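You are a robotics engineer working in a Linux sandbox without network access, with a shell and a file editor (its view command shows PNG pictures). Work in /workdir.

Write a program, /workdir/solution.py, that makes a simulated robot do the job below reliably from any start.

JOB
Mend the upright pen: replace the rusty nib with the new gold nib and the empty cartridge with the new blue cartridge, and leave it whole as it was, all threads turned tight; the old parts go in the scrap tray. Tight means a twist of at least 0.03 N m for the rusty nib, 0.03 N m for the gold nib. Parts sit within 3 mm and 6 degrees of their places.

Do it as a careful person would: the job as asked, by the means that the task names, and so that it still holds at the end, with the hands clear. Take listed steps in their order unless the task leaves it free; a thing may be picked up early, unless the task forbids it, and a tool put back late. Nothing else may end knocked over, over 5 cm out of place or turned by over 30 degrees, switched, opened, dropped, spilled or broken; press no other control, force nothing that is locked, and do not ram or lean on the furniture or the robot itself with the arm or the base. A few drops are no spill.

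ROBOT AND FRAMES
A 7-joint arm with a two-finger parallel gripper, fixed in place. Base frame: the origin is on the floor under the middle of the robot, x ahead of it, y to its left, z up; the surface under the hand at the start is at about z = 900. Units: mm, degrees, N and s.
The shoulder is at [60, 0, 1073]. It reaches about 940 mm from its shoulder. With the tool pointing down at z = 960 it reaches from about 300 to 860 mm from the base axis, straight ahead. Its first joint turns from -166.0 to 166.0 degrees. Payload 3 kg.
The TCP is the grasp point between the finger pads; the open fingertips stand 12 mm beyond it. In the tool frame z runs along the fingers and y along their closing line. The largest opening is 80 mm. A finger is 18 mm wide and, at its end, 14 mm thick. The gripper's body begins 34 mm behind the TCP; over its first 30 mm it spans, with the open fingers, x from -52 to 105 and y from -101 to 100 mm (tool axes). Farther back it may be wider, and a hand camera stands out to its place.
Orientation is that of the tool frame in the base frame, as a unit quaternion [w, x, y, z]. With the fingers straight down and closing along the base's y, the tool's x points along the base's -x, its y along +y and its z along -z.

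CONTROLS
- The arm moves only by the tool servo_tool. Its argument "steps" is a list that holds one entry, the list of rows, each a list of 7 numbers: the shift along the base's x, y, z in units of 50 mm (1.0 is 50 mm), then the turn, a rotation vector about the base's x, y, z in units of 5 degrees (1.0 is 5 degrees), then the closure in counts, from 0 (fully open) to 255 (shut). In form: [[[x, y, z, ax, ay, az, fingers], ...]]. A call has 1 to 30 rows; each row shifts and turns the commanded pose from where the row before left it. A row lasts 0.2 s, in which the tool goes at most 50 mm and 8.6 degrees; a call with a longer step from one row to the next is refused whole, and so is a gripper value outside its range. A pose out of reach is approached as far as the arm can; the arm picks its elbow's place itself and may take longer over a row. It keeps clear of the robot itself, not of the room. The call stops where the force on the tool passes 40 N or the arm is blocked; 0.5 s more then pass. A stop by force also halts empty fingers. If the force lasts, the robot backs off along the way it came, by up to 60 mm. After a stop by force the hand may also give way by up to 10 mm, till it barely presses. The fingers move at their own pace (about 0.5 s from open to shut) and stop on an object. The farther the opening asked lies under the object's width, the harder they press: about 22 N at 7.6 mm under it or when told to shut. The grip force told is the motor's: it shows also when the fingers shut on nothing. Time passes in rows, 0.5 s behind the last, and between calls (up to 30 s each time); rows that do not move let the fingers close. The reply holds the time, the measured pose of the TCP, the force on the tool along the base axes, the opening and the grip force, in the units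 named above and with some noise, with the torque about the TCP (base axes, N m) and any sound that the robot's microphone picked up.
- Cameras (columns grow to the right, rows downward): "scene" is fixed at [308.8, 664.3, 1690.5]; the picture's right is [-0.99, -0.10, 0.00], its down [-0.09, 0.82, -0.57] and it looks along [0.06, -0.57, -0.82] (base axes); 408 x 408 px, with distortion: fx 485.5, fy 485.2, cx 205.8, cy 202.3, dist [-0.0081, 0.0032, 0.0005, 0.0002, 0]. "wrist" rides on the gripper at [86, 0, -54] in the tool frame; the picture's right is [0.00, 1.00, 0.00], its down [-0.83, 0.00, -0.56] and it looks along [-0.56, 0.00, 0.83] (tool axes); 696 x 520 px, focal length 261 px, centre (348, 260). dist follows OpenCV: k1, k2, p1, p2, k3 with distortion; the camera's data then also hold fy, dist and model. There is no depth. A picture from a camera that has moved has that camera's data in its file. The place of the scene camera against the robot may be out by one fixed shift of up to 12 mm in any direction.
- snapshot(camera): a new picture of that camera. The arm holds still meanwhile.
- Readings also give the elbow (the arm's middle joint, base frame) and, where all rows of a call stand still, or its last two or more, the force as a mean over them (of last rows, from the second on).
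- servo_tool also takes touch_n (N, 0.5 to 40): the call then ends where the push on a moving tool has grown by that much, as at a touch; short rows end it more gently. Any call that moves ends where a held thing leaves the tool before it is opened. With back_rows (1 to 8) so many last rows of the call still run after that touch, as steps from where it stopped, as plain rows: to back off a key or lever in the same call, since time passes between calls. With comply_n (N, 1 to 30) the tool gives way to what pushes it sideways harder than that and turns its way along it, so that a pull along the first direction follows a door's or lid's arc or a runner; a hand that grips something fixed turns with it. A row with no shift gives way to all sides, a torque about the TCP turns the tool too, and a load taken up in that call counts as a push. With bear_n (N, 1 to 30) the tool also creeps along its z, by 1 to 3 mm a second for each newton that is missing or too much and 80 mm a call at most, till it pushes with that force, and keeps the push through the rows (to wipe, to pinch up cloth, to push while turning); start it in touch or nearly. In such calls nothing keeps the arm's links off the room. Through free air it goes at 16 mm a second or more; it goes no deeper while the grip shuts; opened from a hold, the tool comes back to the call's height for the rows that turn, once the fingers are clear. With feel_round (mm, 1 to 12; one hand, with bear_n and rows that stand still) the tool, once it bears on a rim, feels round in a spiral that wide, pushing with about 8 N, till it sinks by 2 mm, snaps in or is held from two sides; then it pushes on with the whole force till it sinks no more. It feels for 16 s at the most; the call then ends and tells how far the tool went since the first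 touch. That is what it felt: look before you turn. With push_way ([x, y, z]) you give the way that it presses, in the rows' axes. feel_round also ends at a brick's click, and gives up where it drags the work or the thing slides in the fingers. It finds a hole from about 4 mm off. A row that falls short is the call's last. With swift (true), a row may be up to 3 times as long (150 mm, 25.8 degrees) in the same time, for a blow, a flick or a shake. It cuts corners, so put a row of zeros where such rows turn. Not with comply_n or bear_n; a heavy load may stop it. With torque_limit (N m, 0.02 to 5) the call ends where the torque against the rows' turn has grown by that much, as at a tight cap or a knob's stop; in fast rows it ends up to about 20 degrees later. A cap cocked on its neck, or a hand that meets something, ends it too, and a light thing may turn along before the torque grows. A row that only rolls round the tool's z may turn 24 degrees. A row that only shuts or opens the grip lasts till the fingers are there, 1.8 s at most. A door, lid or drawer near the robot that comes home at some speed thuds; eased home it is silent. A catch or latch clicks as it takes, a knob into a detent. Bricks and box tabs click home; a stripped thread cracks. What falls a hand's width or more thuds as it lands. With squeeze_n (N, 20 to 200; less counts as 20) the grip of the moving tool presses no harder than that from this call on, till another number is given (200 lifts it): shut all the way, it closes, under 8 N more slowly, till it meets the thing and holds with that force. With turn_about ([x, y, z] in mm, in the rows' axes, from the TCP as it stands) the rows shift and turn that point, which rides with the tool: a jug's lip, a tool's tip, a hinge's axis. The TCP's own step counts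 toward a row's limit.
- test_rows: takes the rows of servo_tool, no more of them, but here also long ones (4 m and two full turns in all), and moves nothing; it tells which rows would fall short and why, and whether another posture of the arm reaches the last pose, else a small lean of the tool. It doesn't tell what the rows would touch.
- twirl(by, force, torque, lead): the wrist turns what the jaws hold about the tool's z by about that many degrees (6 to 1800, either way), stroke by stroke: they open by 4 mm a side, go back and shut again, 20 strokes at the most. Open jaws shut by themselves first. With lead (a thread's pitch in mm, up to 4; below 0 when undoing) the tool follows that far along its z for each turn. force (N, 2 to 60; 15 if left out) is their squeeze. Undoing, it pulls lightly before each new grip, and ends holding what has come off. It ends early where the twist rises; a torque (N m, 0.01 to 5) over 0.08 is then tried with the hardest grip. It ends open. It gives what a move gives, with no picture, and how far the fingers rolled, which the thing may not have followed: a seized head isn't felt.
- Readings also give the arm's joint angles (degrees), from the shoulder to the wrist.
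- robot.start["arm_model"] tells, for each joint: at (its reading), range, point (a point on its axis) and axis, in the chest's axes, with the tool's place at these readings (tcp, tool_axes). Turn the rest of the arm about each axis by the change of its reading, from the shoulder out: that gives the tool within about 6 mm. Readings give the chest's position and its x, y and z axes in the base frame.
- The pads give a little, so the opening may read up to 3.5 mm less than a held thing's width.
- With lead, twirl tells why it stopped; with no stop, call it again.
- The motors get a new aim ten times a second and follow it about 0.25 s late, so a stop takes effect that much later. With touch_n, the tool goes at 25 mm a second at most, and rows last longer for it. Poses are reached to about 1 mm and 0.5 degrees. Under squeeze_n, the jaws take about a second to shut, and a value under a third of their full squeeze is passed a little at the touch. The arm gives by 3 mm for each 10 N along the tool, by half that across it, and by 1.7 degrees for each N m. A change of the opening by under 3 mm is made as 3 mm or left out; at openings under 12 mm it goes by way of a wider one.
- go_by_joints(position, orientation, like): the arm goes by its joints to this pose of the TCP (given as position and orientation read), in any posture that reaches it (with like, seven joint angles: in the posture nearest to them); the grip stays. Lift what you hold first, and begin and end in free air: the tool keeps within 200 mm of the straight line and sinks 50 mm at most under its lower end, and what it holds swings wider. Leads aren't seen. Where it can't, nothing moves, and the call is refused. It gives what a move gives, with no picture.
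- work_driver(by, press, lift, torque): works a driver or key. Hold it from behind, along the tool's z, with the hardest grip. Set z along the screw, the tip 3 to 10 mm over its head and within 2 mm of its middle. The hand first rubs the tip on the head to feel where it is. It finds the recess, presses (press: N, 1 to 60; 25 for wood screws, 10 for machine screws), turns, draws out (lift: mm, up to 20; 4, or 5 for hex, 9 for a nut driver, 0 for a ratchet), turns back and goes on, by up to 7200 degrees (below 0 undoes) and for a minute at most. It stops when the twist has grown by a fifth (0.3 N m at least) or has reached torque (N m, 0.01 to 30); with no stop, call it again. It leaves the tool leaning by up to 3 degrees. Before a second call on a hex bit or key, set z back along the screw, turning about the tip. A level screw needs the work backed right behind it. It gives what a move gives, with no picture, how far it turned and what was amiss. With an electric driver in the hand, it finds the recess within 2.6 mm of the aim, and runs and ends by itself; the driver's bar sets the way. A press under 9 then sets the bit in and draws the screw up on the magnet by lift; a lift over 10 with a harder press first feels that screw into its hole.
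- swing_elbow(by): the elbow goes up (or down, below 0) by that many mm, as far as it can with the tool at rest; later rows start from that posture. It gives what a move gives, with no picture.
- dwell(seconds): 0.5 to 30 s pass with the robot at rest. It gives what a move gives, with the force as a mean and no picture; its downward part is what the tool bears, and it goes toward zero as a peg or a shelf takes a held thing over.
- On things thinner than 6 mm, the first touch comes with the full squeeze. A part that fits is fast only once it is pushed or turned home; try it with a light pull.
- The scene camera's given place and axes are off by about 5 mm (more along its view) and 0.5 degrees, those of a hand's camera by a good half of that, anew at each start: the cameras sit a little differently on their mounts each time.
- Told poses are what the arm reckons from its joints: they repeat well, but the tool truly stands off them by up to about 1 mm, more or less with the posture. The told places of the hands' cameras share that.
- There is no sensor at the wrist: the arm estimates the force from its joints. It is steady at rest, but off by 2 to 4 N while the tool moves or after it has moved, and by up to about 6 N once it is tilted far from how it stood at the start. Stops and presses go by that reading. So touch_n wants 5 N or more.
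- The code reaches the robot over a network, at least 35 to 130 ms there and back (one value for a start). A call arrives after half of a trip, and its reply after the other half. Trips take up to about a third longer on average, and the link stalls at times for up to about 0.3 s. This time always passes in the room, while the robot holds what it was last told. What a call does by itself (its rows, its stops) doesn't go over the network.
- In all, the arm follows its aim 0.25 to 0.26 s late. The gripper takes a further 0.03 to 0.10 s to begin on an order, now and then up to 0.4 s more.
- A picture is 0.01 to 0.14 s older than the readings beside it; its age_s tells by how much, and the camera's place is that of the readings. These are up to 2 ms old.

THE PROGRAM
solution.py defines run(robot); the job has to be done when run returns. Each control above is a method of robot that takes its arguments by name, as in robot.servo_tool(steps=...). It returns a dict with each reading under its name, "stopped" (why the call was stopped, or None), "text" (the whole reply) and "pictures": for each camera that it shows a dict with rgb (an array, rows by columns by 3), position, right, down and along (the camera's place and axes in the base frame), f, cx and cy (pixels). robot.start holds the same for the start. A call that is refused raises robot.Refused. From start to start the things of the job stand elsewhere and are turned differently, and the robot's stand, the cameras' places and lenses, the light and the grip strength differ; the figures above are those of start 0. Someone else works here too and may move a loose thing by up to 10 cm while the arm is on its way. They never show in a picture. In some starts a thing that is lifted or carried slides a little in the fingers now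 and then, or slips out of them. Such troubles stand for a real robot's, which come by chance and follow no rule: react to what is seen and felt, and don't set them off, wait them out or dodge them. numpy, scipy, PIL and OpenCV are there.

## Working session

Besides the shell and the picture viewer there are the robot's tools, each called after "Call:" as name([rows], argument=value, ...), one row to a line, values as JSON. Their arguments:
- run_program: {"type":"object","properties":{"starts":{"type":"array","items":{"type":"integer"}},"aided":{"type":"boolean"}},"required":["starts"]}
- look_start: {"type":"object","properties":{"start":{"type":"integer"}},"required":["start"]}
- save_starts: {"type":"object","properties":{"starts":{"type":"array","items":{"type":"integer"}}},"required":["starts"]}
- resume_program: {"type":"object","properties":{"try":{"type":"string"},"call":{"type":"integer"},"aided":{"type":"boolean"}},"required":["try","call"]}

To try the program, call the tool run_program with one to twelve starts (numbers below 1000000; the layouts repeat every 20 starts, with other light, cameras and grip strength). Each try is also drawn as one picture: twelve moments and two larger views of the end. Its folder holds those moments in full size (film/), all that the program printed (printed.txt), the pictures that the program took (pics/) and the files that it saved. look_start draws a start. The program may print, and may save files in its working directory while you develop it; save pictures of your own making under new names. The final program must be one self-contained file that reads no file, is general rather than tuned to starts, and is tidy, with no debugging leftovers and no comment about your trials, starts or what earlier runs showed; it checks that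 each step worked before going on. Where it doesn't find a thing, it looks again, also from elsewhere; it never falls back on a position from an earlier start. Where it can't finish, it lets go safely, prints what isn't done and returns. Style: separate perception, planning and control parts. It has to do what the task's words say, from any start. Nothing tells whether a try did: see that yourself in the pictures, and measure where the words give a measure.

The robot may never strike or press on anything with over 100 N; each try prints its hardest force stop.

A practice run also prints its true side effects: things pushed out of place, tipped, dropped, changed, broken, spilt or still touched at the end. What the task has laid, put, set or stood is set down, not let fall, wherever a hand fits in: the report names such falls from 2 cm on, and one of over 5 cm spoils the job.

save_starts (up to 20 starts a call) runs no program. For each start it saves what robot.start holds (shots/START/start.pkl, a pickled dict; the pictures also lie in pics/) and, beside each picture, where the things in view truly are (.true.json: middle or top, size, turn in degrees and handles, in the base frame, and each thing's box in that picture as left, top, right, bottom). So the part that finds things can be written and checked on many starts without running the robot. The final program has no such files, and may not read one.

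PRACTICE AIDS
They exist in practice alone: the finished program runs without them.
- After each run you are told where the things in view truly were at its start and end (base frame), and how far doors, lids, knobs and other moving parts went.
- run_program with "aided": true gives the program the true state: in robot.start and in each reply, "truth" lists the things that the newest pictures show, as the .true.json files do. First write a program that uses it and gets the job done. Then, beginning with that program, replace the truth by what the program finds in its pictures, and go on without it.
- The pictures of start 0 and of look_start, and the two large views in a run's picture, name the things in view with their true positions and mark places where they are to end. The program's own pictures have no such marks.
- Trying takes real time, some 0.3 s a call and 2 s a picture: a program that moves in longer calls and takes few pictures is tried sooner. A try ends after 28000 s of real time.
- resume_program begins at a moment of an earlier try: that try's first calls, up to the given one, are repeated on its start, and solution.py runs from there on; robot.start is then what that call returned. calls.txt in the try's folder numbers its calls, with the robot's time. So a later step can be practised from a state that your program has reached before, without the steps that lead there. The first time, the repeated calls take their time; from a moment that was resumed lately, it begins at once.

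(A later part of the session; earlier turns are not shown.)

```bash
cd /workdir && ls runs/072_start3012 && python3 dev/sumry.py 072 2>&1 | tail -40; grep -n ">" runs/072_start3012/trace.txt | head -40
```

```text
calls.txt
film
film.png
pics
printed.txt
shots.pkl
solution.py
trace.txt
3001 OK | strokes 5 pulls 1 1 tries 1/0f 1 1 1 | tw 45 45 16! | feet 50 59 34 48 | trued 0 press 2 refind 0 trays 0 miss 0 pop snap elbow 276 resets 4 t 620
3002 OK | strokes 5 pulls 1 1 tries 1/0f 2 1 1 | tw 45 45 2! | feet 50 59 33 50 | trued 1 press 2 refind 0 trays 0 miss 0 pop snap elbow 162 resets 3 t 600
3003 OK | strokes 5 pulls 1 1 tries 1/0f 1 2 1 | tw 45 34! 2! | feet 49 59 33 50 | trued 1 press 2 refind 0 trays 0 miss 0 pop snap elbow 151 resets 3 t 620
3006 OK | strokes 5 pulls 1 1 tries 1/0f 1 1 1 | tw 45 45 2! | feet 49 60 34 49 | trued 1 press 2 refind 0 trays 0 miss 0 pop snap elbow 250 resets 3 t 624
3007 OK | strokes 6 pulls 1 1 tries 1/0f 1 2 1 | tw 45 45 16! | feet 59 67 32 50 | trued 1 press 2 refind 0 trays 0 miss 0 pop snap elbow 162 resets 4 t 650
3008 OK | strokes 5 pulls 1 1 tries 1/0f 1 1 1 | tw 45 45 2! | feet 49 71 33 48 | trued 1 press 2 refind 0 trays 0 miss 0 pop snap elbow 194 resets 4 t 635
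3009 OK | strokes 5 pulls 1 1 tries 1/1f 1 1 1 | tw 45 45 2! | feet 48 61 33 51 | trued 0 press 2 refind 0 trays 0 miss 0 pop snap elbow 209 resets 1 t 628
3011 OK | strokes 5 pulls 1 2 tries 1/1f 1 1 1 | tw 45 25! 2! | feet 50 59 33 49 | trued 0 press 2 refind 0 trays 0 miss 1 pop snap elbow 264 resets 4 t 660
3012 Stopped: the empty cartridge does not come off. Not done: sc | strokes 5 pulls 1 1 tries 1/1f 0 0 0 | tw  | feet 50 | trued 0 press -2 refind 0 trays -2 miss 3 pop elbow 286 resets 2 t 308
3014 OK | strokes 5 pulls 1 1 tries 2/1f 1 1 1 | tw 45 45 2! | feet 51 58 58 32 50 | trued 0 press 2 refind 0 trays 0 miss 0 pop snap elbow 214 resets 3 t 651
3015 OK | strokes 5 pulls 1 1 tries 1/0f 1 1 1 | tw 45 26! 2! | feet 50 61 34 51 | trued 1 press 2 refind 0 trays 0 miss 0 pop snap elbow 158 resets 3 t 639
3018 OK | strokes 5 pulls 1 1 tries 1/0f 1 1 1 | tw 45 45 45 45 2! | feet 49 56 33 49 | trued 1 press 2 refind 0 trays 0 miss 0 pop snap elbow 160 resets 2 t 633
1:> limber
2:> survey
3:  > find_pen
23:  > find_block [V,V,V,V] [149.1, 517.3, 0.0]
25:    > measure_block [109.1, 655.3, 0.0]
37:  > find_tray [V,V,V,V] [149.1, 517.3, 0.0]
39:> limber
43:> take_cap_off
45:  > remove cap <function Job.take_cap_off.<locals>.<lambda> at 0x7f3ec5aefc40> <bound method run.<locals>.wrap.<locals>.g of <<run_path>.Job object at 0x7f3eb07fd7f0>> 1040.00
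46:    > pull_off cap 68.23 11 7.50 [14]
47:      > grip cap [149.1, 517.3, 1030.0] 68.23
54:      > lean 11 4 7.50
66:      > straighten
68:    > carry cap <bound method run.<locals>.wrap.<locals>.g of <<run_path>.Job object at 0x7f3eb07fd7f0>>
69:      > lift cap
71:      > park_cap
72:        > measure_seat cap
81:        > lower [145.5, 626.6, 0.0] 112.21 938.00 914.00 7
90:        > release cap
92:        > measure_block [113.3, 657.7, 0.0]
105:> limber
109:> scrap_old_nib
110:  > scrap rusty nib <bound method run.<locals>.wrap.<locals>.g of <<run_path>.Job object at 0x7f3eb07fd7f0>> 998.00
111:    > remove rusty nib <bound method run.<locals>.wrap.<locals>.g of <<run_path>.Job object at 0x7f3eb07fd7f0>> <function Job.scrap.<locals>.deliver at 0x7f3eafee25c0> 998.00
112:      > unscrew_old_nib
113:        > stand_pen 5.23
114:          > measure_barrel 5.23
121:        > grip rusty nib [149.4, 516.4, 1008.5] 5.23
129:        > lean 7 4 7.50
138:        > straighten
140:        > regrip rusty nib 5.23 1009.19
145:        > lean 7 7.75 7.50
149:        > straighten
151:        > regrip rusty nib 5.23 1009.89
155:        > lean 7 7.75 7.50
159:        > straighten
161:        > regrip rusty nib 5.23 1010.58
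165:        > lean 7 7.75 7.50
169:        > straighten
171:        > regrip rusty nib 5.23 1011.28
```

```bash
cd /workdir && cat src/e_job.py
```

```text
# ---------------------------------------------------------------------------------------------
# Control: the job
# ---------------------------------------------------------------------------------------------

class Job:
    """The steps of the repair, and what is known about where things stand."""

    STROKE = 250.0

    def __init__(self, robot):
        self.robot, self.arm = robot, Arm(robot)
        self.mount = np.zeros(6)
        self.pen = self.socket = self.stand = self.block = self.tray = self.bare = self.clip = None
        self.pen_top = CAP.home + CAP.length
        self.seated = {NEW_CARTRIDGE, NEW_NIB}
        self.scrapped, self.left_out = [], []
        self.hang = self.clip_turn = 0.0

    # ---- what stands where ----

    def seat(self, part):
        middle, way = self.block
        return middle + way * SEATS[part].along

    def seat_look(self, part):
        return SEATS[part].filled if part in self.seated else SEATS[part].empty

    @property
    def back(self):
        """Way to the back of the bench, to which the stand is square."""
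        way = heading(self.stand + 90)
        return way * np.sign(way @ (self.pen - self.arm.shoulder))

    def tray_spot(self, part):
        middle, angle = self.tray
        return at_height(middle, TRAY_FLOOR + part.width / 2) + heading(angle) * TRAY_SPOTS.get(part, 0)

    def standing(self):
        """Balls that fill the parts in the spares block."""
        return [posts([self.seat(part)], part.width / 2 + 2, SEATS[part].floor + part.length) for part in self.seated]

    def obstacles(self, but=None):
        """Everything that stands up from the bench, except what stands at the place but."""
        middle, way = self.block
        things = [posts([self.pen], 10, self.pen_top), *self.standing(), *self.scrapped,
                  posts(perimeter(self.socket, self.stand, STAND_HALF - 3, 10), 4, STAND_TOP),
                  posts(perimeter(middle, bearing(way), BLOCK_HALF - 3), 4, BLOCK_TOP),
                  posts(perimeter(*self.tray, TRAY_HALF + 2), 4, TRAY_RIM)]
        return np.vstack([balls for balls in things if but is None or apart(balls[:, :3], but).max() > 8])

    @property
    def cruise(self):
        """Height at which the hand and what it holds pass over everything."""
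        tallest = max(self.pen_top, SEATS[NEW_NIB].floor + NEW_NIB.length)
        return max(BENCH + 165, tallest + (self.hang + 25 if self.arm.held else FINGERTIP + 16))

    def easy_yaw(self, place):
        """The hand's yaw, or the nearest one that is well within the wrist's range at this place."""
        side = self.arm.side(place)
        return float(np.clip(self.arm.yaw, side - 90, side + 180))

    # ---- looking ----

    def look(self):
        return View(self.robot.snapshot(camera="wrist")["pictures"]["wrist"], self.mount, (self.arm.pos, self.arm.rot))

    def look_from(self, place, yaws, higher=0.0):
        views = []
        for yaw in yaws:
            self.arm.travel(at_height(place, self.cruise + higher), yaw, self.cruise)
            views.append(self.look())
        return views

    def look_round(self, place, higher=0.0):
        """Views from above a place from four sides."""
        yaws = self.arm.side(place) + np.array([-90, 0, 90, 180])
        return self.look_from(place, yaws if self.arm.yaw < yaws.mean() else yaws[::-1], higher)

    def look_twice(self, place, yaw):
        """Views from above a place from two sides, the last at this yaw."""
        firsts = [first for first in (yaw - 80, yaw + 80) if YAW_RANGE[0] < first - self.arm.side(place) < YAW_RANGE[1]]
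        return self.look_from(place, [min(firsts, key=lambda first: abs(first - self.arm.yaw)), yaw])

    def find_pen(self):
        """Get a rough place on which two pictures agree, then measure the pen from above."""
        arm = self.arm
        hint = spot_pen([View(self.robot.start["pictures"]["scene"])], arm.shoulder, 850)
        guesses = [] if hint is None else [hint]
        for side in [arm.side(guess) for guess in guesses] + [50, 75, 25, 0, -25, -50, -75]:
            arm.reach_out(side)
            pen = spot_pen([self.look()], arm.pos, 450)
            if pen is None:
                continue
            if any(apart(pen, guess) < 45 for guess in guesses):
                views = self.look_round(pen)
                pen = spot_pen(views, pen, 30)
                if pen is not None:
                    fit = fit_rods(views, [CAPPED_PEN, BARREL], [pen, pen], calibrate=True)
                    self.pen = self.socket = fit.places[0]
                    self.stand = spot_stand(views, self.pen)
                    self.clip = spot_clip(views, self.pen, CAP.home)
                    if fit.share > 0.5 and self.clip is not None:
                        return views
            else:
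                guesses.append(pen)
        raise Trouble("the pen was not found")

    def block_looks(self):
        return [(SEATS[part].along, self.seat_look(part)) for part in SEATS]

    def measure_block(self, near):
        """From right above. Tells whether the block is there, with its seats filled as they should be."""
        views, looks = self.look_round(near), self.block_looks()
        rough = spot_block(views, looks, near, 80, self.pen)
        for way in (rough[1], -rough[1]) if rough else ():
            fit = fit_rods(views, [rod for _, rod in looks], [rough[0] + way * along for along, _ in looks], True)
            if fit.share > 0.5:
                self.block = fit.places[1], heading(bearing(fit.places[0] - fit.places[1]))
                return True
        return False

    def find_block(self, views, near):
        """Find the spares block in these views or else from higher up."""
        for higher in (90, 170, None):
            rough = spot_block(views, self.block_looks(), near, 330, self.pen)
            if rough and self.measure_block(rough[0]):
                return
            if higher:
                views = self.look_round(near, higher)
        raise Trouble("the spares block was not found")

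    def find_tray(self, views, near):
        """Find the tray in these views or else from higher up."""
        for higher in (90, 170, None):
            tray = spot_tray(views, near, 330)
            if tray:
                self.tray = tray
                return
            if higher:
                views = self.look_round(near, higher)
        raise Trouble("the scrap tray was not found")

    def spot_loose(self, views, part, near, reach):
        """Foot and axis of a part that rests on something low or on the pen."""
        pose = spot_part(views, part, near, reach, np.vstack([posts([self.pen], 10, MOUTH + 4), *self.standing()]))
        rests = pose and (part.ends(*pose)[:, 2].min() < STAND_TOP + 22 or apart(pose[0], self.pen) < 8)
        return pose if rests else None

    def find_loose(self, part, near):
        """Foot and axis of a part that is somewhere round this place, and close views of it."""
        for place, higher in (near, 60), (near, 170), (self.block[0], 60), (self.tray[0], 60), (self.pen, 170):
            pose = self.spot_loose(self.look_round(place, higher), part, place, 190 + higher)
            for _ in range(3):
                if pose is None:
                    break
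                rough = part.ends(*pose)
                views = self.look_round(rough.mean(axis=0), max(0, rough[:, 2].max() + 35 - self.cruise))
                pose = self.spot_loose(views, part, rough.mean(axis=0), 60)
                if pose and apart(part.ends(*pose).mean(axis=0), rough.mean(axis=0)) < 15:
                    return *resting(views, part, *pose), views
        raise Trouble(f"the {part.name} got lost and was not found again")

    def in_tray(self, part, foot, axis):
        return inside_by(part.ends(foot, axis), *self.tray, TRAY_HALF) > -4

    def seen_in_tray(self, part):
        self.measure_tray()
        middle = self.tray[0]
        pose = self.spot_loose(self.look_twice(middle, self.easy_yaw(middle)), part, middle, 80)
        if pose is None or not self.in_tray(part, *pose):
            return False
        self.scrapped.append(np.column_stack([np.linspace(*part.ends(*pose), 12), [part.width / 2] * 12]))
        return True

    def measure_tray(self):
        """From right above, since it may have been moved."""
        for _ in range(3):
            middle = self.tray[0]
            views = self.look_from(middle, [self.easy_yaw(middle)])
            self.find_tray(views, middle)
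            if apart(self.tray[0], middle) < 20:
                return
        raise Trouble("the scrap tray does not stay where it was seen")

    def measure_seat(self, part, clip=None):
        """Place of a seat in the block, or of the part in it, and the yaw to work there at."""
        for _ in range(3):
            place = self.seat(part)
            yaw = choose_yaw(at_height(place, SEATS[part].floor + part.hang), self.arm.side(place), part.opening,
                             self.obstacles(but=place), self.arm.yaw, clip)
            views = self.look_twice(place, yaw)
            self.measure_held(views)
            fit = fit_rods(views, [self.seat_look(part)], [place])
            if fit.share > 0.6 and apart(fit.places[0], place) < 4:
                return fit.places[0], yaw
            self.find_block(views, place)
        raise Trouble(f"the place of the {part.name} in the spares block was not found")

    def measure_barrel(self, yaw):
        """The barrel has play in the stand, so it is measured anew each time. If it leans, returns which way."""
        for look in (lambda: self.look_twice(self.socket, yaw), lambda: self.look_round(self.socket)):
            views = look()
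            self.measure_held(views)
            fit = fit_rods(views, [BARREL], [self.socket], leaning=True)
            lean = fit.places[0] + fit.slope * (MOUTH - BARREL.low) - self.socket
            leans = np.linalg.norm(lean) > 2.4 and not self.arm.held
            if not leans:
                fit = fit_rods(views, [BARREL], fit.places)
            if fit.share > 0.5 and apart(fit.places[0], self.socket) < 4:
                self.pen = fit.places[0]
                return lean if leans else None
        raise Trouble("the barrel does not stand in its stand")

    def measure_held(self, views):
        """Note the new hang of a carried part if it has slid."""
        if self.arm.held:
            hang = spot_foot(views, self.arm.held)
            if 3.5 < abs(hang - self.hang) < np.inf:
                self.hang = hang

    # ---- handling ----

    def limber(self):
        """Bring the arm, with an empty hand, back into its best posture."""
        if self.pen is not None:
            self.arm.stand_tall(self.arm.side(self.pen), self.cruise + 40)

    def holds(self, part):
        return -2.5 < self.arm.width - part.width < 1.8

    @property
    def foot(self):
        """Height of the held part's foot."""
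        return self.arm.pos[2] - self.hang

    def grip(self, part, pos, yaw):
        """Come down round a standing part and shut the fingers. Tells whether they hold it."""
        arm = self.arm
        arm.open(part.width + 14)
        over = at_height(pos, pos[2] - part.hang + part.length + FINGERTIP + 10)
        arm.travel(over, yaw, self.cruise if apart(arm.pos, pos) > 5 else over[2])
        if arm.move(pos, step=5, touch_n=10):
            arm.settle(pos, hand_frame(yaw))
            arm.shut()
            if self.holds(part):
                return True
            arm.open(part.width + 14)
        arm.move(over)
        return False

    def lift(self, part):
        """Carry the gripped part straight up, clear of everything."""
        self.arm.held, self.hang = part, part.hang
        self.arm.move(at_height(self.arm.aim_pos, self.cruise), step=12)

    def release(self, part):
        self.arm.held = None
        self.arm.open(part.opening)

    def lean(self, force, angle, limit):
        """Tip the gripped pen along the closing line, from this angle on, until it binds with this force."""
        arm = self.arm
        pivot, pos, rot, way = at_height(self.pen, PIVOT), arm.aim_pos, arm.aim_rot, arm.aim_rot[:, 1]
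        unloaded = arm.force @ way
        while True:
            tip = turn(np.cross(UP, way) * angle)
            arm.move(pivot + tip @ (pos - pivot), tip @ rot, step=3, rest=2)
            if unloaded - arm.force @ way >= force or angle >= limit:
                return angle
            angle += 0.75

    def straighten(self):
        """Undo a lean; with open fingers, should the pen have slid out of them."""
        arm = self.arm
        height = PIVOT + np.linalg.norm(arm.aim_pos - at_height(self.pen, PIVOT))
        for _ in range(3):
            if arm.width < 2.5:
                arm.open(CAP.width + 14)
            if arm.move(at_height(self.pen, height), hand_frame(arm.yaw), step=3):
                return
        raise Trouble("the pen cannot be set upright")

    def band(self):
        """Height of the barrel's band; a leaning hand tips the barrel about half as far as itself."""
        return band_height(self.look(), self.pen, (UP - self.arm.aim_rot[:, 2]) / 2)

    def regrip(self, part, yaw, height):
        """Let go of a part in the pen, roll back to this yaw and grip it again."""
        arm = self.arm
        arm.open(part.width + 14)
        arm.roll(yaw - arm.yaw, step=22)
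        arm.settle(at_height(self.pen, height), hand_frame(yaw))
        arm.shut()
        if not self.holds(part):
            raise Trouble(f"the {part.name} could not be gripped again")

    def lower(self, place, yaw, start, end, force):
        """Lower the held part's foot from one height toward another, until it meets with this force."""
        arm, over = self.arm, at_height(place, start + self.hang)
        if apart(arm.pos, place) > 6 or self.foot > start + 6:
            arm.travel(over, yaw, self.cruise)
        else:
            arm.move(at_height(arm.aim_pos, over[2]))
        arm.settle(over, hand_frame(yaw), self.hang, within=0.45)
        arm.move(at_height(arm.aim_pos, end + self.hang - 2 - 0.3 * force), step=2, touch_n=force)

    def lower_onto_pen(self, yaw, passed, force=7):
        """Lower the held part onto the pen until its foot is under this height; if it lands sooner, try beside."""
        for step in (1.5, 1.9):
            self.measure_barrel(yaw)
            start = self.pen_top + 8
            for aim in search_pattern(self.pen, yaw, step):
                self.lower(aim, yaw, start, passed, force)
                if self.foot < passed:
                    self.arm.held = None
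                    return
                start = self.foot + 4
        raise Trouble(f"the {self.arm.held.name} does not go onto the pen")

    def park_cap(self):
        """Stand the held cap in its close hole in the spares block, and see that it stays there."""
        floor = SEATS[CAP].floor
        for attempt in range(7):
< truncated lines 326-394 >
...m_block(self, part):
        """Grip a part in its seat."""
        for _ in range(3):
            place, yaw = self.measure_seat(part)
            if part is CAP:
                clip = spot_clip(self.look_round(place), place, SEATS[CAP].floor)
                place, yaw = self.measure_seat(part, clip)
                self.clip_turn = 0 if clip is None else clip - yaw
            if self.grip(part, at_height(place, SEATS[part].floor + part.hang), yaw):
                return self.seated.remove(part)
        raise Trouble(f"the {part.name} could not be taken from the spares block")

    def lay_in_tray(self):
        """Lay the held part into the tray."""
        arm, part = self.arm, self.arm.held
        self.measure_tray()
        spot = self.tray_spot(part)
        for yaw, arc in laying_plans(part, self.hang, self.tray, spot, arm.side(spot), self.obstacles()):
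            over, rot = at_height(arc[0], self.cruise), hand_frame(yaw, LAY_PITCH)
            steeper = hand_frame(yaw, LAY_PITCH + 8)
            if arm.can_reach(yaw, [(over, hand_frame(yaw)), (over, rot), (arc[0], rot), (arc[-1], steeper)]):
                break
        else:
            raise Trouble("the hand has no room at the scrap tray")
        arm.travel(over, yaw, self.cruise, LAY_PITCH)
        arm.move(arc[0] + UP * 20, step=15)
        arm.follow(arm.line(arc[0], step=4) + [(pos, rot) for pos in arc[1:]], touch_n=15)
        if arm.pos[2] > arc[0][2] + 20:
            raise Trouble(f"the {part.name} did not get into the tray")
        self.release(part)
        arm.travel(at_height(arm.aim_pos, self.cruise), yaw, self.cruise)

    # ---- carrying, and parts that get lost ----

    def carry(self, part, deliver):
        """Lift the gripped part and deliver it; whenever it gets lost on the way, take it up and begin again.

        Returns False, with the part gripped, if it has dropped into its place in the pen instead.
        """
        for attempt in range(6):
            try:
                if attempt == 0:
                    self.lift(part)
                elif not self.retrieve(part):
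                    return False
                deliver()
                return True
            except Lost as lost:
                print(f"Looking again: {lost}.")
        raise Trouble(f"the {part.name} got lost too often")

    def retrieve(self, part):
        """End up holding a lost part as usual, or with scrap in the tray. Returns False if it sits in the pen."""
        for _ in range(7):
            near = self.arm.pos
            self.limber()
            foot, axis, views = self.find_loose(part, near)
            if part in TRAY_SPOTS and self.in_tray(part, foot, axis):
                return True
            if axis[2] == 1 and self.take_standing(part, foot, views):
                if apart(foot, self.pen) < 5 and foot[2] < part.home + 12:
                    self.hang = part.hang
                    return False
                self.lift(part)
                return True
            self.move_over(part, *self.plan_righting(part, foot, axis))
        raise Trouble(f"the {part.name} could not be taken up again")

    def take_standing(self, part, foot, views):
        """Grip a free-standing part from above, if the hand has room. Tells whether it is held."""
        pos = foot + UP * part.hang
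        clip = spot_clip(views, at_height(foot, 0), foot[2]) if part is CAP else None
        try:
            yaw = choose_yaw(pos, self.arm.side(foot), part.width + 14, self.obstacles(but=foot), self.arm.yaw, clip)
        except Trouble:
            return False
        self.clip_turn = 0 if clip is None else clip - yaw
        return self.grip(part, pos, yaw)

    def roomy_places(self, height):
        """Points this high over a few bare places, well away from all things, and rather not at the bench's edge."""
        room = apart(self.bare[:, None], self.obstacles()[:, :3]).min(axis=1, initial=100)
        return list(self.bare[np.argsort(apart(self.bare, self.pen + self.back * 110) / 3 - room)[:3]] + UP * height)

    def stays_in_front(self, yaw, pitch, pos):
        """Whether the wrist keeps from the back of the bench, where tall things may stand."""
        wrist, hand = (np.array([pos - hand_frame(yaw, pitch)[:, 2] * 250, pos]) - self.pen) @ self.back
        return wrist < max(hand + 20, 160)

    def reaches(self, yaw, pitch, pos):
        over, rot = at_height(pos, self.cruise), hand_frame(yaw, pitch)
        return self.arm.can_reach(yaw, [(over, hand_frame(yaw)), (over, rot), (pos - UP * 8, rot)])

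    def best_puts(self, point, pitch, spots, opening):
        plans = placing_plans(point, pitch, spots, self.arm.side, opening, self.obstacles())
        return [put for put in plans if self.stays_in_front(*put)][:9:2]

    def lying_plans(self, part, pick):
        """Poses that lay a picked part on a roomy place or, better for scrap, into the tray."""
        middle, opening = part.ends(pick.foot, pick.axis).mean(axis=0), min(pick.span + 14, 80)
        pitch = pick.pose[1] if pick.upright_pitch is None else wrapped(pick.upright_pitch + 90, 180)
        in_tray = self.best_puts(middle, pitch, [self.tray_spot(part)], opening) if part in TRAY_SPOTS else []
        return in_tray + self.best_puts(middle, pitch, self.roomy_places(part.width / 2), opening)

    def standing_plans(self, part, pick):
        """Poses that stand a picked part on the spares block or on a roomy place."""
        if pick.upright_pitch is None or abs(pick.upright_pitch) > 92:
            return []
        middle, way = self.block
        spots = [spot for spot in at_height(middle, BLOCK_TOP) + BLOCK_SPOTS @ turn(UP * bearing(way)).T
                 if all(apart(spot, self.seat(other)) > part.width / 2 + seat.empty.radius + 3
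                        for other, seat in SEATS.items())]
        return self.best_puts(pick.foot, pick.upright_pitch, spots + self.roomy_places(0), part.opening)

    def plan_righting(self, part, foot, axis):
        """A pick and the puts for a loose part: scrap is best laid down, anything else stood up."""
        balls = self.obstacles(but=foot if axis[2] == 1 else None)
        picks = picking_plans(part, foot, axis, self.arm.side(foot), balls)
        ways = [self.lying_plans, self.standing_plans][::1 if part in TRAY_SPOTS else -1]
        for way, pick in product(ways, [pick for pick in picks if self.stays_in_front(*pick.pose)]):
            if any(self.reaches(*put) for put in way(part, pick)) and self.reaches(*pick.pose):
                return pick, [put for each in ways for put in each(part, pick)]
        raise Trouble(f"the hand has no room where the {part.name} lies")

    def sink(self, yaw, pitch, pos, force, beyond=0.0):
        """Come down with a pitched hand until it meets with this force. Tells whether it got to pos."""
        arm, rot = self.arm, hand_frame(yaw, pitch)
        arm.travel(at_height(pos, self.cruise), yaw, self.cruise)
        if arm.move(None, rot, rest=1) and arm.move(pos + UP * 20, step=5, touch_n=12):
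            arm.settle(pos + UP * 20, rot)
            arm.move(pos - UP * beyond, step=2, touch_n=force)
        return arm.pos[2] < pos[2] + 7

    def rise(self):
        self.arm.move(at_height(self.arm.aim_pos, max(self.arm.aim_pos[2], self.cruise)), step=12)

    def move_over(self, part, pick, puts):
        """Pick a loose part up, if the fingers get hold of it, and put it down elsewhere."""
        arm = self.arm
        arm.open(pick.opening)
        if self.sink(*pick.pose, 12):
            arm.shut()
            if -3 < arm.width - pick.span < 5:
                arm.held, self.hang = part, part.length
                self.rise()
                if not any(self.reaches(*put) and self.sink(*put, 6, beyond=8) for put in puts):
                    raise Trouble(f"the {part.name} could not be put down")
        arm.held = None
        arm.open(max(part.opening, min(pick.span + 14, 80)))
        self.rise()

    def remove(self, part, loosen, deliver, top):
        """Take a part off the pen, which is then this tall, and deliver it; anew, should it drop back."""
        for _ in range(3):
            loosen()
            self.pen_top = top
            if self.carry(part, deliver):
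                return
            self.pen_top = part.home + part.length + 3
            self.release(part)
        raise Trouble(f"the {part.name} keeps dropping back into the pen")

    def scrap(self, part, loosen, top):
        """Take a part off the pen and lay it into the tray; the repair goes on even if it stays lost."""
        def deliver():
            if self.arm.held:
                self.lay_in_tray()
            if not self.seen_in_tray(part):
                raise Lost(f"the {part.name} is not in the scrap tray")

        try:
            self.remove(part, loosen, deliver, top)
        except Trouble as trouble:
            if self.arm.held or self.pen_top > top:
                raise
            if not self.seen_in_tray(part):
                self.left_out.append(f"scrapping the {part.name}, since {trouble}")

    # ---- the steps ----

    def survey(self):
        views = self.find_pen()
        self.bare = spot_bare(views, self.pen)
        self.find_block(views, self.pen)
        self.find_tray(views, self.pen)

    def take_cap_off(self):
        arm = self.arm
        yaw = choose_yaw(at_height(self.pen, CAP.home + CAP.hang), arm.side(self.pen), CAP.opening,
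                         self.obstacles(but=self.pen), arm.yaw, self.clip)
        self.remove(CAP, lambda: self.pull_off(CAP, yaw, 11, 7.5, [14]), self.park_cap, OLD_NIB.home + OLD_NIB.length)

    def scrap_old_nib(self):
        self.scrap(OLD_NIB, self.unscrew_old_nib, OLD_CARTRIDGE.home + OLD_CARTRIDGE.length)

    def unscrew_old_nib(self):
        arm, height = self.arm, OLD_NIB.home + OLD_NIB.hang
        yaw = arm.side(self.pen) - 75
        self.stand_pen(yaw)
        if not any(self.grip(OLD_NIB, at_height(self.pen, height), yaw) for _ in range(2)):
            raise Trouble("the rusty nib could not be gripped")
        band, angle = self.band(), 4
        for stroke in range(1, 16):
            angle = self.lean(7 if stroke < 7 else 12, angle, 7.5 if stroke < 7 else 10)
            arm.roll(self.STROKE, self.STROKE / 360)
            if stroke * self.STROKE > THREAD_TURN:
                arm.shift(-arm.aim_rot[:, 2] * 4, step=2)
                self.straighten()
                arm.shift(UP * 8, step=4)
                if self.band() < band + 4 and self.holds(OLD_NIB):
                    return
                arm.shift(-UP * 12, step=2, touch_n=8)
            else:
                self.straighten()
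            self.regrip(OLD_NIB, yaw, height + min(stroke * self.STROKE, THREAD_TURN) / 360)
        raise Trouble("the rusty nib does not come off")

    def scrap_old_cartridge(self):
        yaw = self.easy_yaw(self.pen)
        self.stand_pen(yaw)
        self.scrap(OLD_CARTRIDGE, lambda: self.pull_off(OLD_CARTRIDGE, yaw, 7, 8.5, [10, 30, 58]), MOUTH)

    def fit_new_cartridge(self):
        arm = self.arm
        self.stand_pen(self.easy_yaw(self.pen))
        self.take_from_block(NEW_CARTRIDGE)
        self.carry(NEW_CARTRIDGE, lambda: self.lower_onto_pen(self.easy_yaw(self.pen), LEDGE - 8, force=24))
        arm.move(at_height(arm.aim_pos, MOUTH + FINGERTIP + 30), step=2.5, rest=2, touch_n=32)
        arm.move(at_height(arm.aim_pos, MOUTH + FINGERTIP), step=2.5, touch_n=32)
        if self.foot > LEDGE - 15:
            raise Trouble("the blue cartridge jams in the barrel")
        self.release(NEW_CARTRIDGE)
        self.pen_top = NEW_CARTRIDGE.home + NEW_CARTRIDGE.length
        self.press_home(NEW_CARTRIDGE, self.foot)

    def screw_new_nib(self):
        arm, height = self.arm, NEW_NIB.home + NEW_NIB.hang
        self.stand_pen(self.easy_yaw(self.pen))
        self.take_from_block(NEW_NIB)
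        yaw = arm.side(self.pen) + 165
        self.carry(NEW_NIB, lambda: self.lower_onto_pen(yaw, MOUTH + 6))
        self.push_down(NEW_NIB.home + self.hang + 3, 5, step=1)
        self.pen_top = NEW_NIB.home + NEW_NIB.length + 3
        angle, strokes = 4, int(THREAD_TURN // self.STROKE)
        for stroke in range(1, strokes + 1):
            angle = self.lean(3, angle, 6)
            arm.roll(-self.STROKE, -self.STROKE / 360)
            self.straighten()
            self.regrip(NEW_NIB, yaw, height + (THREAD_TURN - stroke * self.STROKE) / 360)
        for attempt in range(12):
            angle = self.lean(min(4 + attempt, 9), angle - 0.75, min(7.5 + attempt / 2, 10))
            tight = arm.twirl(45, 0.055)
            arm.open(NEW_NIB.width + 14)
            self.straighten()
            self.regrip(NEW_NIB, arm.yaw if tight else yaw, height)
            if tight:
                self.pen_top = NEW_NIB.home + NEW_NIB.length
                return self.release(NEW_NIB)
        raise Trouble("the gold nib does not get tight")

    def put_cap_on(self):
        def deliver():
            yaw = min(yaw_choices(self.arm.side(self.pen)),
                      key=lambda choice: abs(wrapped(choice + self.clip_turn - self.clip)))
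            self.lower_onto_pen(yaw, MOUTH + 16)

        self.stand_pen(self.easy_yaw(self.pen))
        self.take_from_block(CAP)
        self.carry(CAP, deliver)
        self.push_down(CAP.home + self.hang, 26)
        self.release(CAP)
        self.pen_top = CAP.home + CAP.length
        self.press_home(CAP, self.foot)
        self.stand_pen(self.easy_yaw(self.pen))

    def stand_clear(self):
        """Lay down what is still carried, let go of anything else and rise."""
        arm, part = self.arm, self.arm.held
        if part:
            try:
                self.lay_in_tray()
                print(f"The {part.name} was laid into the scrap tray.")
            except (Trouble, self.robot.Refused) as trouble:
                print(f"The {part.name} could not be laid down: {trouble}.")
        if not arm.held and arm.closure == 255:
            arm.open(34)
        arm.move(at_height(arm.aim_pos, max(arm.aim_pos[2], self.cruise + 70)))


def run(robot):
    job = Job(robot)
    steps = [("finding the things", job.survey),
             ("taking the cap off", job.take_cap_off),
             ("scrapping the rusty nib", job.scrap_old_nib),
             ("scrapping the empty cartridge", job.scrap_old_cartridge),
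             ("fitting the blue cartridge", job.fit_new_cartridge),
             ("screwing the gold nib tight", job.screw_new_nib),
             ("putting the cap on", job.put_cap_on)]
    for done, (_, step) in enumerate(steps):
        try:
            job.limber()
            step()
        except (Trouble, robot.Refused) as trouble:
            print(f"Stopped: {trouble}. Not done: {', '.join(name for name, _ in steps[done:])}.")
            break
    else:
        print("The pen is mended.")
    for name in job.left_out:
        print(f"Not done: {name}.")
    job.stand_clear()
```

```bash
cd /workdir && sed -n 322,398p src/e_job.py; echo ------; awk '/> scrap_old_cartridge/{f=1} f' runs/072_start3012/trace.txt | cut -c1-260 | head -120
```

```text
    def park_cap(self):
        """Stand the held cap in its close hole in the spares block, and see that it stays there."""
        floor = SEATS[CAP].floor
        for attempt in range(7):
            hole, yaw = self.measure_seat(CAP)
            self.lower(search_pattern(hole, yaw, 2)[attempt], yaw, BLOCK_TOP + 8, floor - 4, 7)
            if self.foot > floor + 6:
                self.arm.feel_round(3)
            if self.foot < floor + 6:
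                self.release(CAP)
                self.seated.add(CAP)
                if self.measure_block(self.block[0]):
                    return
                self.seated.remove(CAP)
                raise Lost("the cap does not stand in the spares block")
        raise Trouble("the cap does not go into the spares block")

    def stand_pen(self, yaw):
        """Measure the pen, and set it upright between the flat pads should it have been left leaning."""
        arm, grip = self.arm, at_height(self.socket, max(LEDGE, self.pen_top - 28))
        for _ in range(4):
            lean = self.measure_barrel(yaw)
            if lean is None:
                return
            across = min(yaw_choices(arm.side(self.socket)),
                         key=lambda choice: abs(wrapped(choice - bearing(lean) - 90, 180)) + abs(choice - yaw) / 30)
            arm.open(46)
            arm.travel(at_height(grip, self.pen_top + FINGERTIP + 8), across, arm.aim_pos[2])
            arm.move(grip, step=5, touch_n=10)
            arm.settle(grip, hand_frame(across), within=0.45)
            arm.shut()
            arm.shift(-UP * 8, step=1, touch_n=5)
            arm.open(46)
        raise Trouble("the pen does not stay upright")

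    def push_down(self, height, force, step=1.5):
        """Sink until the push has grown to this force, expected with the TCP at this height."""
        self.arm.move(at_height(self.arm.aim_pos, height - 8 - 0.3 * force), step=step, touch_n=force)

    def press_home(self, part, foot):
        """Press the released part's top with the shut fingertips; their height tells whether it is home."""
        arm, height = self.arm, part.home + part.length + FINGERTIP
        over = at_height(self.pen, foot + part.length + FINGERTIP + 10)
        arm.move(over + UP * 8)
        arm.shut()
        for force in (22, 30, 38):
            arm.settle(over, arm.aim_rot)
            self.push_down(height, force)
            proud = arm.pos[2] - height
            arm.move(over)
            if abs(proud) < 2:
                return
        raise Trouble(f"the {part.name} stands {proud:.1f} mm off its seat")

    def pull_off(self, part, yaw, force, limit, stages):
        """Pull a push-fitted part off the barrel, which the lean holds back."""
        arm, pos = self.arm, at_height(self.pen, part.home + part.hang)
        for attempt in range(4):
            if not self.grip(part, pos, yaw):
                pos = pos + UP * (arm.width > part.width)
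                continue
            self.lean(force + 4 * attempt, 4, limit + attempt)
            start, axis, band = arm.aim_pos, -arm.aim_rot[:, 2], self.band()
            if all(arm.move(start + axis * length, step=4) and self.band() < band + 4 for length in stages):
                self.straighten()
                if self.holds(part):
                    return
            else:
                arm.move(start, step=2, touch_n=30)
                self.straighten()
        raise Trouble(f"the {part.name} does not come off")

    def take_from_block(self, part):
        """Grip a part in its seat."""
        for _ in range(3):
            place, yaw = self.measure_seat(part)
            if part is CAP:
------
> scrap_old_cartridge
  > stand_pen 80.18
    > measure_barrel 80.18
      #130 servo t 248.2 [149.5, 517.0, 1064.8] F [0.23, -0.27, -0.74] w 25.8
      #131 snap [149.5, 517.0, 1064.8] 
      #132 servo t 251.6 [149.7, 516.8, 1064.8] F [1.91, 0.75, 0.26] w 25.8
      #133 snap [149.7, 516.8, 1064.8] 
      < fit_rods Fit[[149.2, 516.4, 0.0]] lean 0.4 share 0.96
      < fit_rods Fit[[149.1, 516.3, 0.0]] lean 0.0 share 0.96
  > scrap empty cartridge <function Job.scrap_old_cartridge.<locals>.<lambda> at 0x7f3ec5aefc40> 980.00
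    > remove empty cartridge <function Job.scrap_old_cartridge.<locals>.<lambda> at 0x7f3ec5aefc40> <function Job.scrap.<locals>.deliver at 0x7f3eafefa8e0> 980.00
      > pull_off empty cartridge 80.18 7 8.50 [10,30,58]
        > grip empty cartridge [149.1, 516.3, 994.5] 80.18
          #134 servo t 252.7 [149.8, 516.8, 1064.8] F [1.98, 0.81, 0.25] w 20.7
          #135 servo t 254.5 [150.0, 515.7, 1020.2] F [0.15, 0.21, -0.58] w 20.7
          #136 servo t 256.2 [150.1, 515.7, 993.9] F [1.3, -0.6, 1.4] w 20.7
          #137 servo t 257.2 [149.3, 516.5, 995.1] F [1.3, -0.2, -0.1] w 20.7
          #138 servo t 258.7 [149.3, 516.4, 995.1] F [1.35, -0.15, -0.06] w 6.0
        < grip True
        > lean 7 4 8.50
          #139 servo t 260.1 [144.3, 517.2, 995.3] F [0.69, -1.19, -0.03] w 6.0
          #140 servo t 261.2 [143.4, 517.1, 995.1] F [0.12, -0.61, 3.22] w 6.0
          #141 servo t 262.4 [142.3, 517.6, 995.1] F [0.02, -1.31, 3.52] w 6.0
          #142 servo t 263.5 [141.6, 517.3, 995.1] F [0.58, -0.27, 1.96] w 6.0
          #143 servo t 264.7 [140.7, 517.7, 995.0] F [1.16, -0.72, 3.24] w 6.0
          #144 servo t 265.8 [140.3, 517.5, 995.0] F [2.93, 0.1, 3.37] w 6.0
          #145 servo t 267.0 [139.9, 517.4, 994.9] F [3.39, 0.05, 3.88] w 6.0
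        < lean 8.50
          #146 snap [139.9, 517.4, 994.9] 
        < band 973.25
        #147 servo t 268.2 [138.6, 517.8, 1002.7] F [3.1, -2.0, -3.2] w 6.0
          #148 snap [138.6, 517.8, 1002.7] 
        < band 973.00
        #149 servo t 269.8 [134.6, 518.4, 1024.4] F [2.4, -1.2, -2.1] w 6.0
          #150 snap [134.6, 518.4, 1024.4] 
        < band 973.00
        #151 servo t 272.0 [130.0, 519.9, 1052.7] F [0.7, -0.9, -0.8] w 6.0
          #152 snap [130.0, 519.9, 1052.7] 
        < band 977.25
        #153 servo t 278.7 [137.8, 521.1, 995.6] F [-3.2, 2.5, 4.4] w 7.2
        > straighten
          #154 servo t 280.0 [145.5, 519.7, 995.9] F [-10.5, 6.4, 1.6] w 7.2
        > grip empty cartridge [149.1, 516.3, 994.5] 80.18
          #155 servo t 281.8 [144.7, 520.2, 995.0] F [0.34, 0.33, 1.02] w 21.0
          #156 servo t 284.0 [149.8, 517.4, 1022.0] F [-0.7, -0.2, 0.4] w 21.0
          #157 servo t 285.7 [149.6, 517.5, 995.9] F [1.4, -0.8, 1.6] w 21.0
          #158 servo t 286.7 [149.8, 517.5, 994.8] F [1.8, -1.2, 2.0] w 21.0
          #159 servo t 287.6 [149.5, 516.3, 994.9] F [1.5, -1.1, 1.2] w 21.0
          #160 servo t 289.2 [149.5, 516.3, 994.9] F [1.58, -0.83, 0.82] w 0.0
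          #161 servo t 290.3 [149.5, 516.3, 994.9] F [1.56, -0.76, 0.79] w 21.0
          #162 servo t 291.3 [149.7, 516.1, 1021.1] F [0.9, -0.6, -0.8] w 21.0
        < grip False
        > grip empty cartridge [149.1, 516.3, 995.5] 80.18
          #163 servo t 292.2 [149.6, 515.9, 1020.7] F [0.81, -0.79, -0.44] w 21.0
          #164 servo t 293.8 [149.6, 516.0, 1021.6] F [0.72, -0.81, -0.74] w 21.0
          #165 servo t 295.5 [149.6, 516.1, 996.0] F [0.5, 0.3, 0.9] w 21.0
          #166 servo t 297.1 [149.6, 516.1, 996.0] F [0.46, 0.27, 0.89] w 0.0
          #167 servo t 298.2 [149.6, 516.1, 996.0] F [0.46, 0.28, 0.88] w 21.0
          #168 servo t 299.2 [149.8, 516.2, 1021.2] F [0.8, 0.6, -0.9] w 21.0
        < grip False
        > grip empty cartridge [149.1, 516.3, 996.5] 80.18
          #169 servo t 300.1 [149.8, 516.3, 1021.2] F [0.76, 0.6, -0.74] w 21.0
          #170 servo t 301.7 [149.6, 516.2, 1022.4] F [1.44, 1.17, -1.38] w 21.0
          #171 servo t 303.4 [149.7, 516.4, 996.3] F [0.0, 0.6, 0.7] w 21.0
          #172 servo t 305.0 [149.7, 516.4, 996.4] F [-0.01, 0.47, 0.63] w 0.0
          #173 servo t 306.1 [149.7, 516.4, 996.4] F [0.0, 0.48, 0.65] w 21.0
          #174 servo t 307.1 [148.8, 516.1, 1022.5] F [0.9, 1.8, -0.7] w 21.0
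        < grip False
> stand_clear
  #175 servo t 308.6 [149.7, 515.9, 1135.3] F [-0.5, -0.4, -0.6] w 21.0
```

```bash
cd /workdir && cat src/d_arm.py; cat runs/072_start3012/printed.txt
```

```text
# ---------------------------------------------------------------------------------------------
# Control: the arm
# ---------------------------------------------------------------------------------------------

class Arm:
    """Turns poses into servo rows and keeps track of the commanded pose, which rows build on."""

    ROW_MM, ROW_DEG, MAX_ROWS = 50.0, 5.0, 30
    UPRIGHT = [-10, 0, 115, 0, 77, 0]   # the joints after the first

    def __init__(self, robot):
        self.robot = robot
        self.closure, self.held = 0, None
        self.shoulder = np.add(robot.start["chest position"], robot.start["arm_model"]["point"][0])
        self.take(robot.start)
        self.aim_here()

    def take(self, reply):
        self.reply = reply
        self.pos = np.array(reply["position"], float)
        w, x, y, z = reply["orientation"]
        self.rot = Rotation.from_quat([x, y, z, w]).as_matrix()
        self.force = np.array(reply.get("mean force", reply["wrist_force"]), float)
        self.width = reply["width"]

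    def aim_here(self):
        self.aim_pos, self.aim_rot = self.pos.copy(), self.rot.copy()

    def side(self, point):
        """Direction in which a point lies from the shoulder."""
        return bearing(point - self.shoulder)

    @property
    def yaw(self):
        """The hand's turn about the vertical, counted through the whole range of the last joint."""
        rough = self.side(self.pos) - self.reply["joint angles"][6]
        return rough + wrapped(bearing(self.aim_rot[:, 1]) - 90 - rough)

    def follow(self, poses, rest=0, **options):
        """One row for each pose, then rows at rest. Tells whether nothing stopped the arm."""
        rows = []
        for pos, rot in poses:
            shift, twist = (pos - self.aim_pos) / self.ROW_MM, turn_between(self.aim_rot, rot) / self.ROW_DEG
            rows.append([*map(float, shift), *map(float, twist), self.closure])
            self.aim_pos, self.aim_rot = np.array(pos, float), rot
        rows += [[0.0] * 6 + [self.closure]] * rest
        for first in range(0, len(rows), self.MAX_ROWS):
            self.take(self.robot.servo_tool(steps=[rows[first:first + self.MAX_ROWS]], **options))
            stopped = self.reply["stopped"] or "out of reach" in self.reply["text"]
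            if stopped:
                self.aim_here()
            if self.held and self.width < 2.5:
                part, self.held = self.held, None
                raise Lost(f"the {part.name} slipped out of the fingers")
            if stopped:
                return False
        return True

    def line(self, pos=None, rot=None, step=25.0, start=None):
        """Poses along a straight line from the commanded pose (or from start)."""
        pos0, rot0 = start or (self.aim_pos, self.aim_rot)
        shift = np.zeros(3) if pos is None else pos - pos0
        twist = np.zeros(3) if rot is None else turn_between(rot0, rot)
        count = int(np.ceil(max(np.linalg.norm(shift) / step, np.linalg.norm(twist) / 8, 1e-6)))
        return [(pos0 + shift * k / count, turn(twist * k / count) @ rot0) for k in range(1, count + 1)]

    def move(self, pos=None, rot=None, step=25.0, rest=0, **options):
        return self.follow(self.line(pos, rot, step), rest, **options)

    def shift(self, by, step=25.0, rest=0, **options):
        return self.move(self.aim_pos + by, None, step, rest, **options)

    def roll(self, angle, advance=0.0, step=15.0):
        """Turn about the tool's own axis (anticlockwise from above) while backing along it."""
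        pos, rot, axis = self.aim_pos, self.aim_rot, -self.aim_rot[:, 2]
        count = max(1, int(np.ceil(abs(angle) / step)))
        return self.follow([(pos + axis * advance * k / count, turn(axis * angle * k / count) @ rot)
                            for k in range(1, count + 1)])

    def twirl(self, angle, torque):
        """Tighten what the jaws hold, and let go. Tells whether it took this torque and hardly turned."""
        self.take(self.robot.twirl(by=angle, force=60, torque=torque, lead=1.0))
        self.aim_here()
        return "rose to the torque" in str(self.reply["stopped"]) and abs(self.reply["fingers rolled"]) < 20

    def feel_round(self, width):
        """Bear on a rim and feel for the hole in a spiral this wide."""
        self.follow([], rest=3, bear_n=8, feel_round=width)
        self.aim_here()

    def can_reach(self, yaw, poses):
        """Whether the arm could turn to this yaw on its way to the first pose and go on through the others."""
        rows, (pos, rot) = [], (self.aim_pos, self.aim_rot)
        for k, (next_pos, next_rot) in enumerate(poses):
            twist = turn_between(rot, next_rot) if k else UP * (yaw - self.yaw)
            rows.append([*map(float, (next_pos - pos) / self.ROW_MM), *map(float, twist / self.ROW_DEG), self.closure])
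            pos, rot = next_pos, next_rot
        return "would fall short" not in self.robot.test_rows(steps=[rows])

    def by_joints(self, pos, yaw, like):
        x, y, z, w = Rotation.from_matrix(hand_frame(yaw)).as_quat()
        self.take(self.robot.go_by_joints(position=[*map(float, pos)], orientation=[*map(float, (w, x, y, z))],
                                          like=[*map(float, like)]))
        self.aim_here()
        if self.reply["stopped"]:
            raise Trouble("the arm was stopped on its way")

    def lookout(self, side):
        """A place high over the front of the bench in this direction."""
        return at_height(self.shoulder + heading(side) * 350, BENCH + 330)

    def reach_out(self, side):
        """Go from any posture to the lookout and stand there with the elbow upright."""
        if self.can_reach(self.yaw, [(self.lookout(side), self.aim_rot)]):
            self.move(self.lookout(side))
        else:
            self.round_the_mast(side)
        self.by_joints(self.lookout(side), side, [side, *self.UPRIGHT])

    def stand_tall(self, side, height):
        """As the arm works, its first and third joints creep apart until the elbow swings out; set them back."""
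        if abs(self.reply["joint angles"][2]) > 12:
            self.travel(at_height(self.lookout(side), height), side, height)
            self.move(self.lookout(side))
            with suppress(self.robot.Refused):
                self.by_joints(self.lookout(side), side, [side, *self.UPRIGHT])

    def round_the_mast(self, side):
        """Back away from the mast on the robot's stand, fold the arm and swing it through to the front."""
        def place(angle, radius):
            return self.shoulder + heading(angle) * radius + UP * 150

        self.shift(heading(bearing(self.pos - self.reply["elbow"]) + 90) * 150 - UP * 20)
        self.by_joints(place(190, 410) - UP * 25, 80, [120, -40, 50, 125, 35, 95, 110])
        for angle in (160, side):
            self.by_joints(place(angle, 110), angle - 90, [angle, -81, 0, 148, 0, 113, 90])

    def travel(self, pos, yaw, height, pitch=0.0):
        """Rise to this height, cross to above pos while turning to this yaw, pitch the hand and sink to pos."""
        height = max(height, pos[2])
        yaw0 = self.yaw
        poses = self.line(at_height(self.aim_pos, max(height, self.aim_pos[2])))
        poses += self.line(None, hand_frame(yaw0), start=poses[-1])
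        start, way = poses[-1][0], at_height(pos, height) - poses[-1][0]
        count = int(np.ceil(max(np.linalg.norm(way) / 30, abs(yaw - yaw0) / 8, 1)))
        poses += [(start + way * k, hand_frame(yaw0 + (yaw - yaw0) * k)) for k in np.arange(1, count + 1) / count]
        if pitch:
            poses += self.line(None, hand_frame(yaw, pitch), start=poses[-1])
        poses += self.line(pos, start=poses[-1])
        if not self.follow(poses, rest=1):
            raise Trouble("the arm could not get to where it has to work")

    def settle(self, pos, rot, tip=0.0, within=0.7):
        """In free air, creep until the point this far along the fingers is where that pose puts it."""
        goal = pos + rot[:, 2] * tip
        for _ in range(6):
            miss = goal - (self.pos + self.rot[:, 2] * tip)
            twist = turn_between(self.rot, rot)
            if np.linalg.norm(miss[:2]) < within and abs(miss[2]) < 1 and np.linalg.norm(twist) < 0.7:
                break
            twist = twist * (np.linalg.norm(twist) > 0.45)
            swing = np.cross(np.radians(twist), self.rot[:, 2] * tip)
            self.move(self.aim_pos + 0.6 * (miss - swing), turn(twist) @ self.aim_rot, rest=1)
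        self.aim_pos, self.aim_rot = self.pos + miss, self.rot.copy()

    def open(self, width):
        """Set the opening; fingers that cling to what they held are asked for more."""
        for asked in range(int(width), 81, 8):
            self.closure = int(round(255 * (1 - asked / 80)))
            self.follow([], rest=2)
            if self.width > width - 3:
                return
        raise Trouble("the fingers do not open")

    def shut(self):
        self.closure = 255
        self.follow([], rest=4)
Stopped: the empty cartridge does not come off. Not done: scrapping the empty cartridge, fitting the blue cartridge, screwing the gold nib tight, putting the cap on.
```

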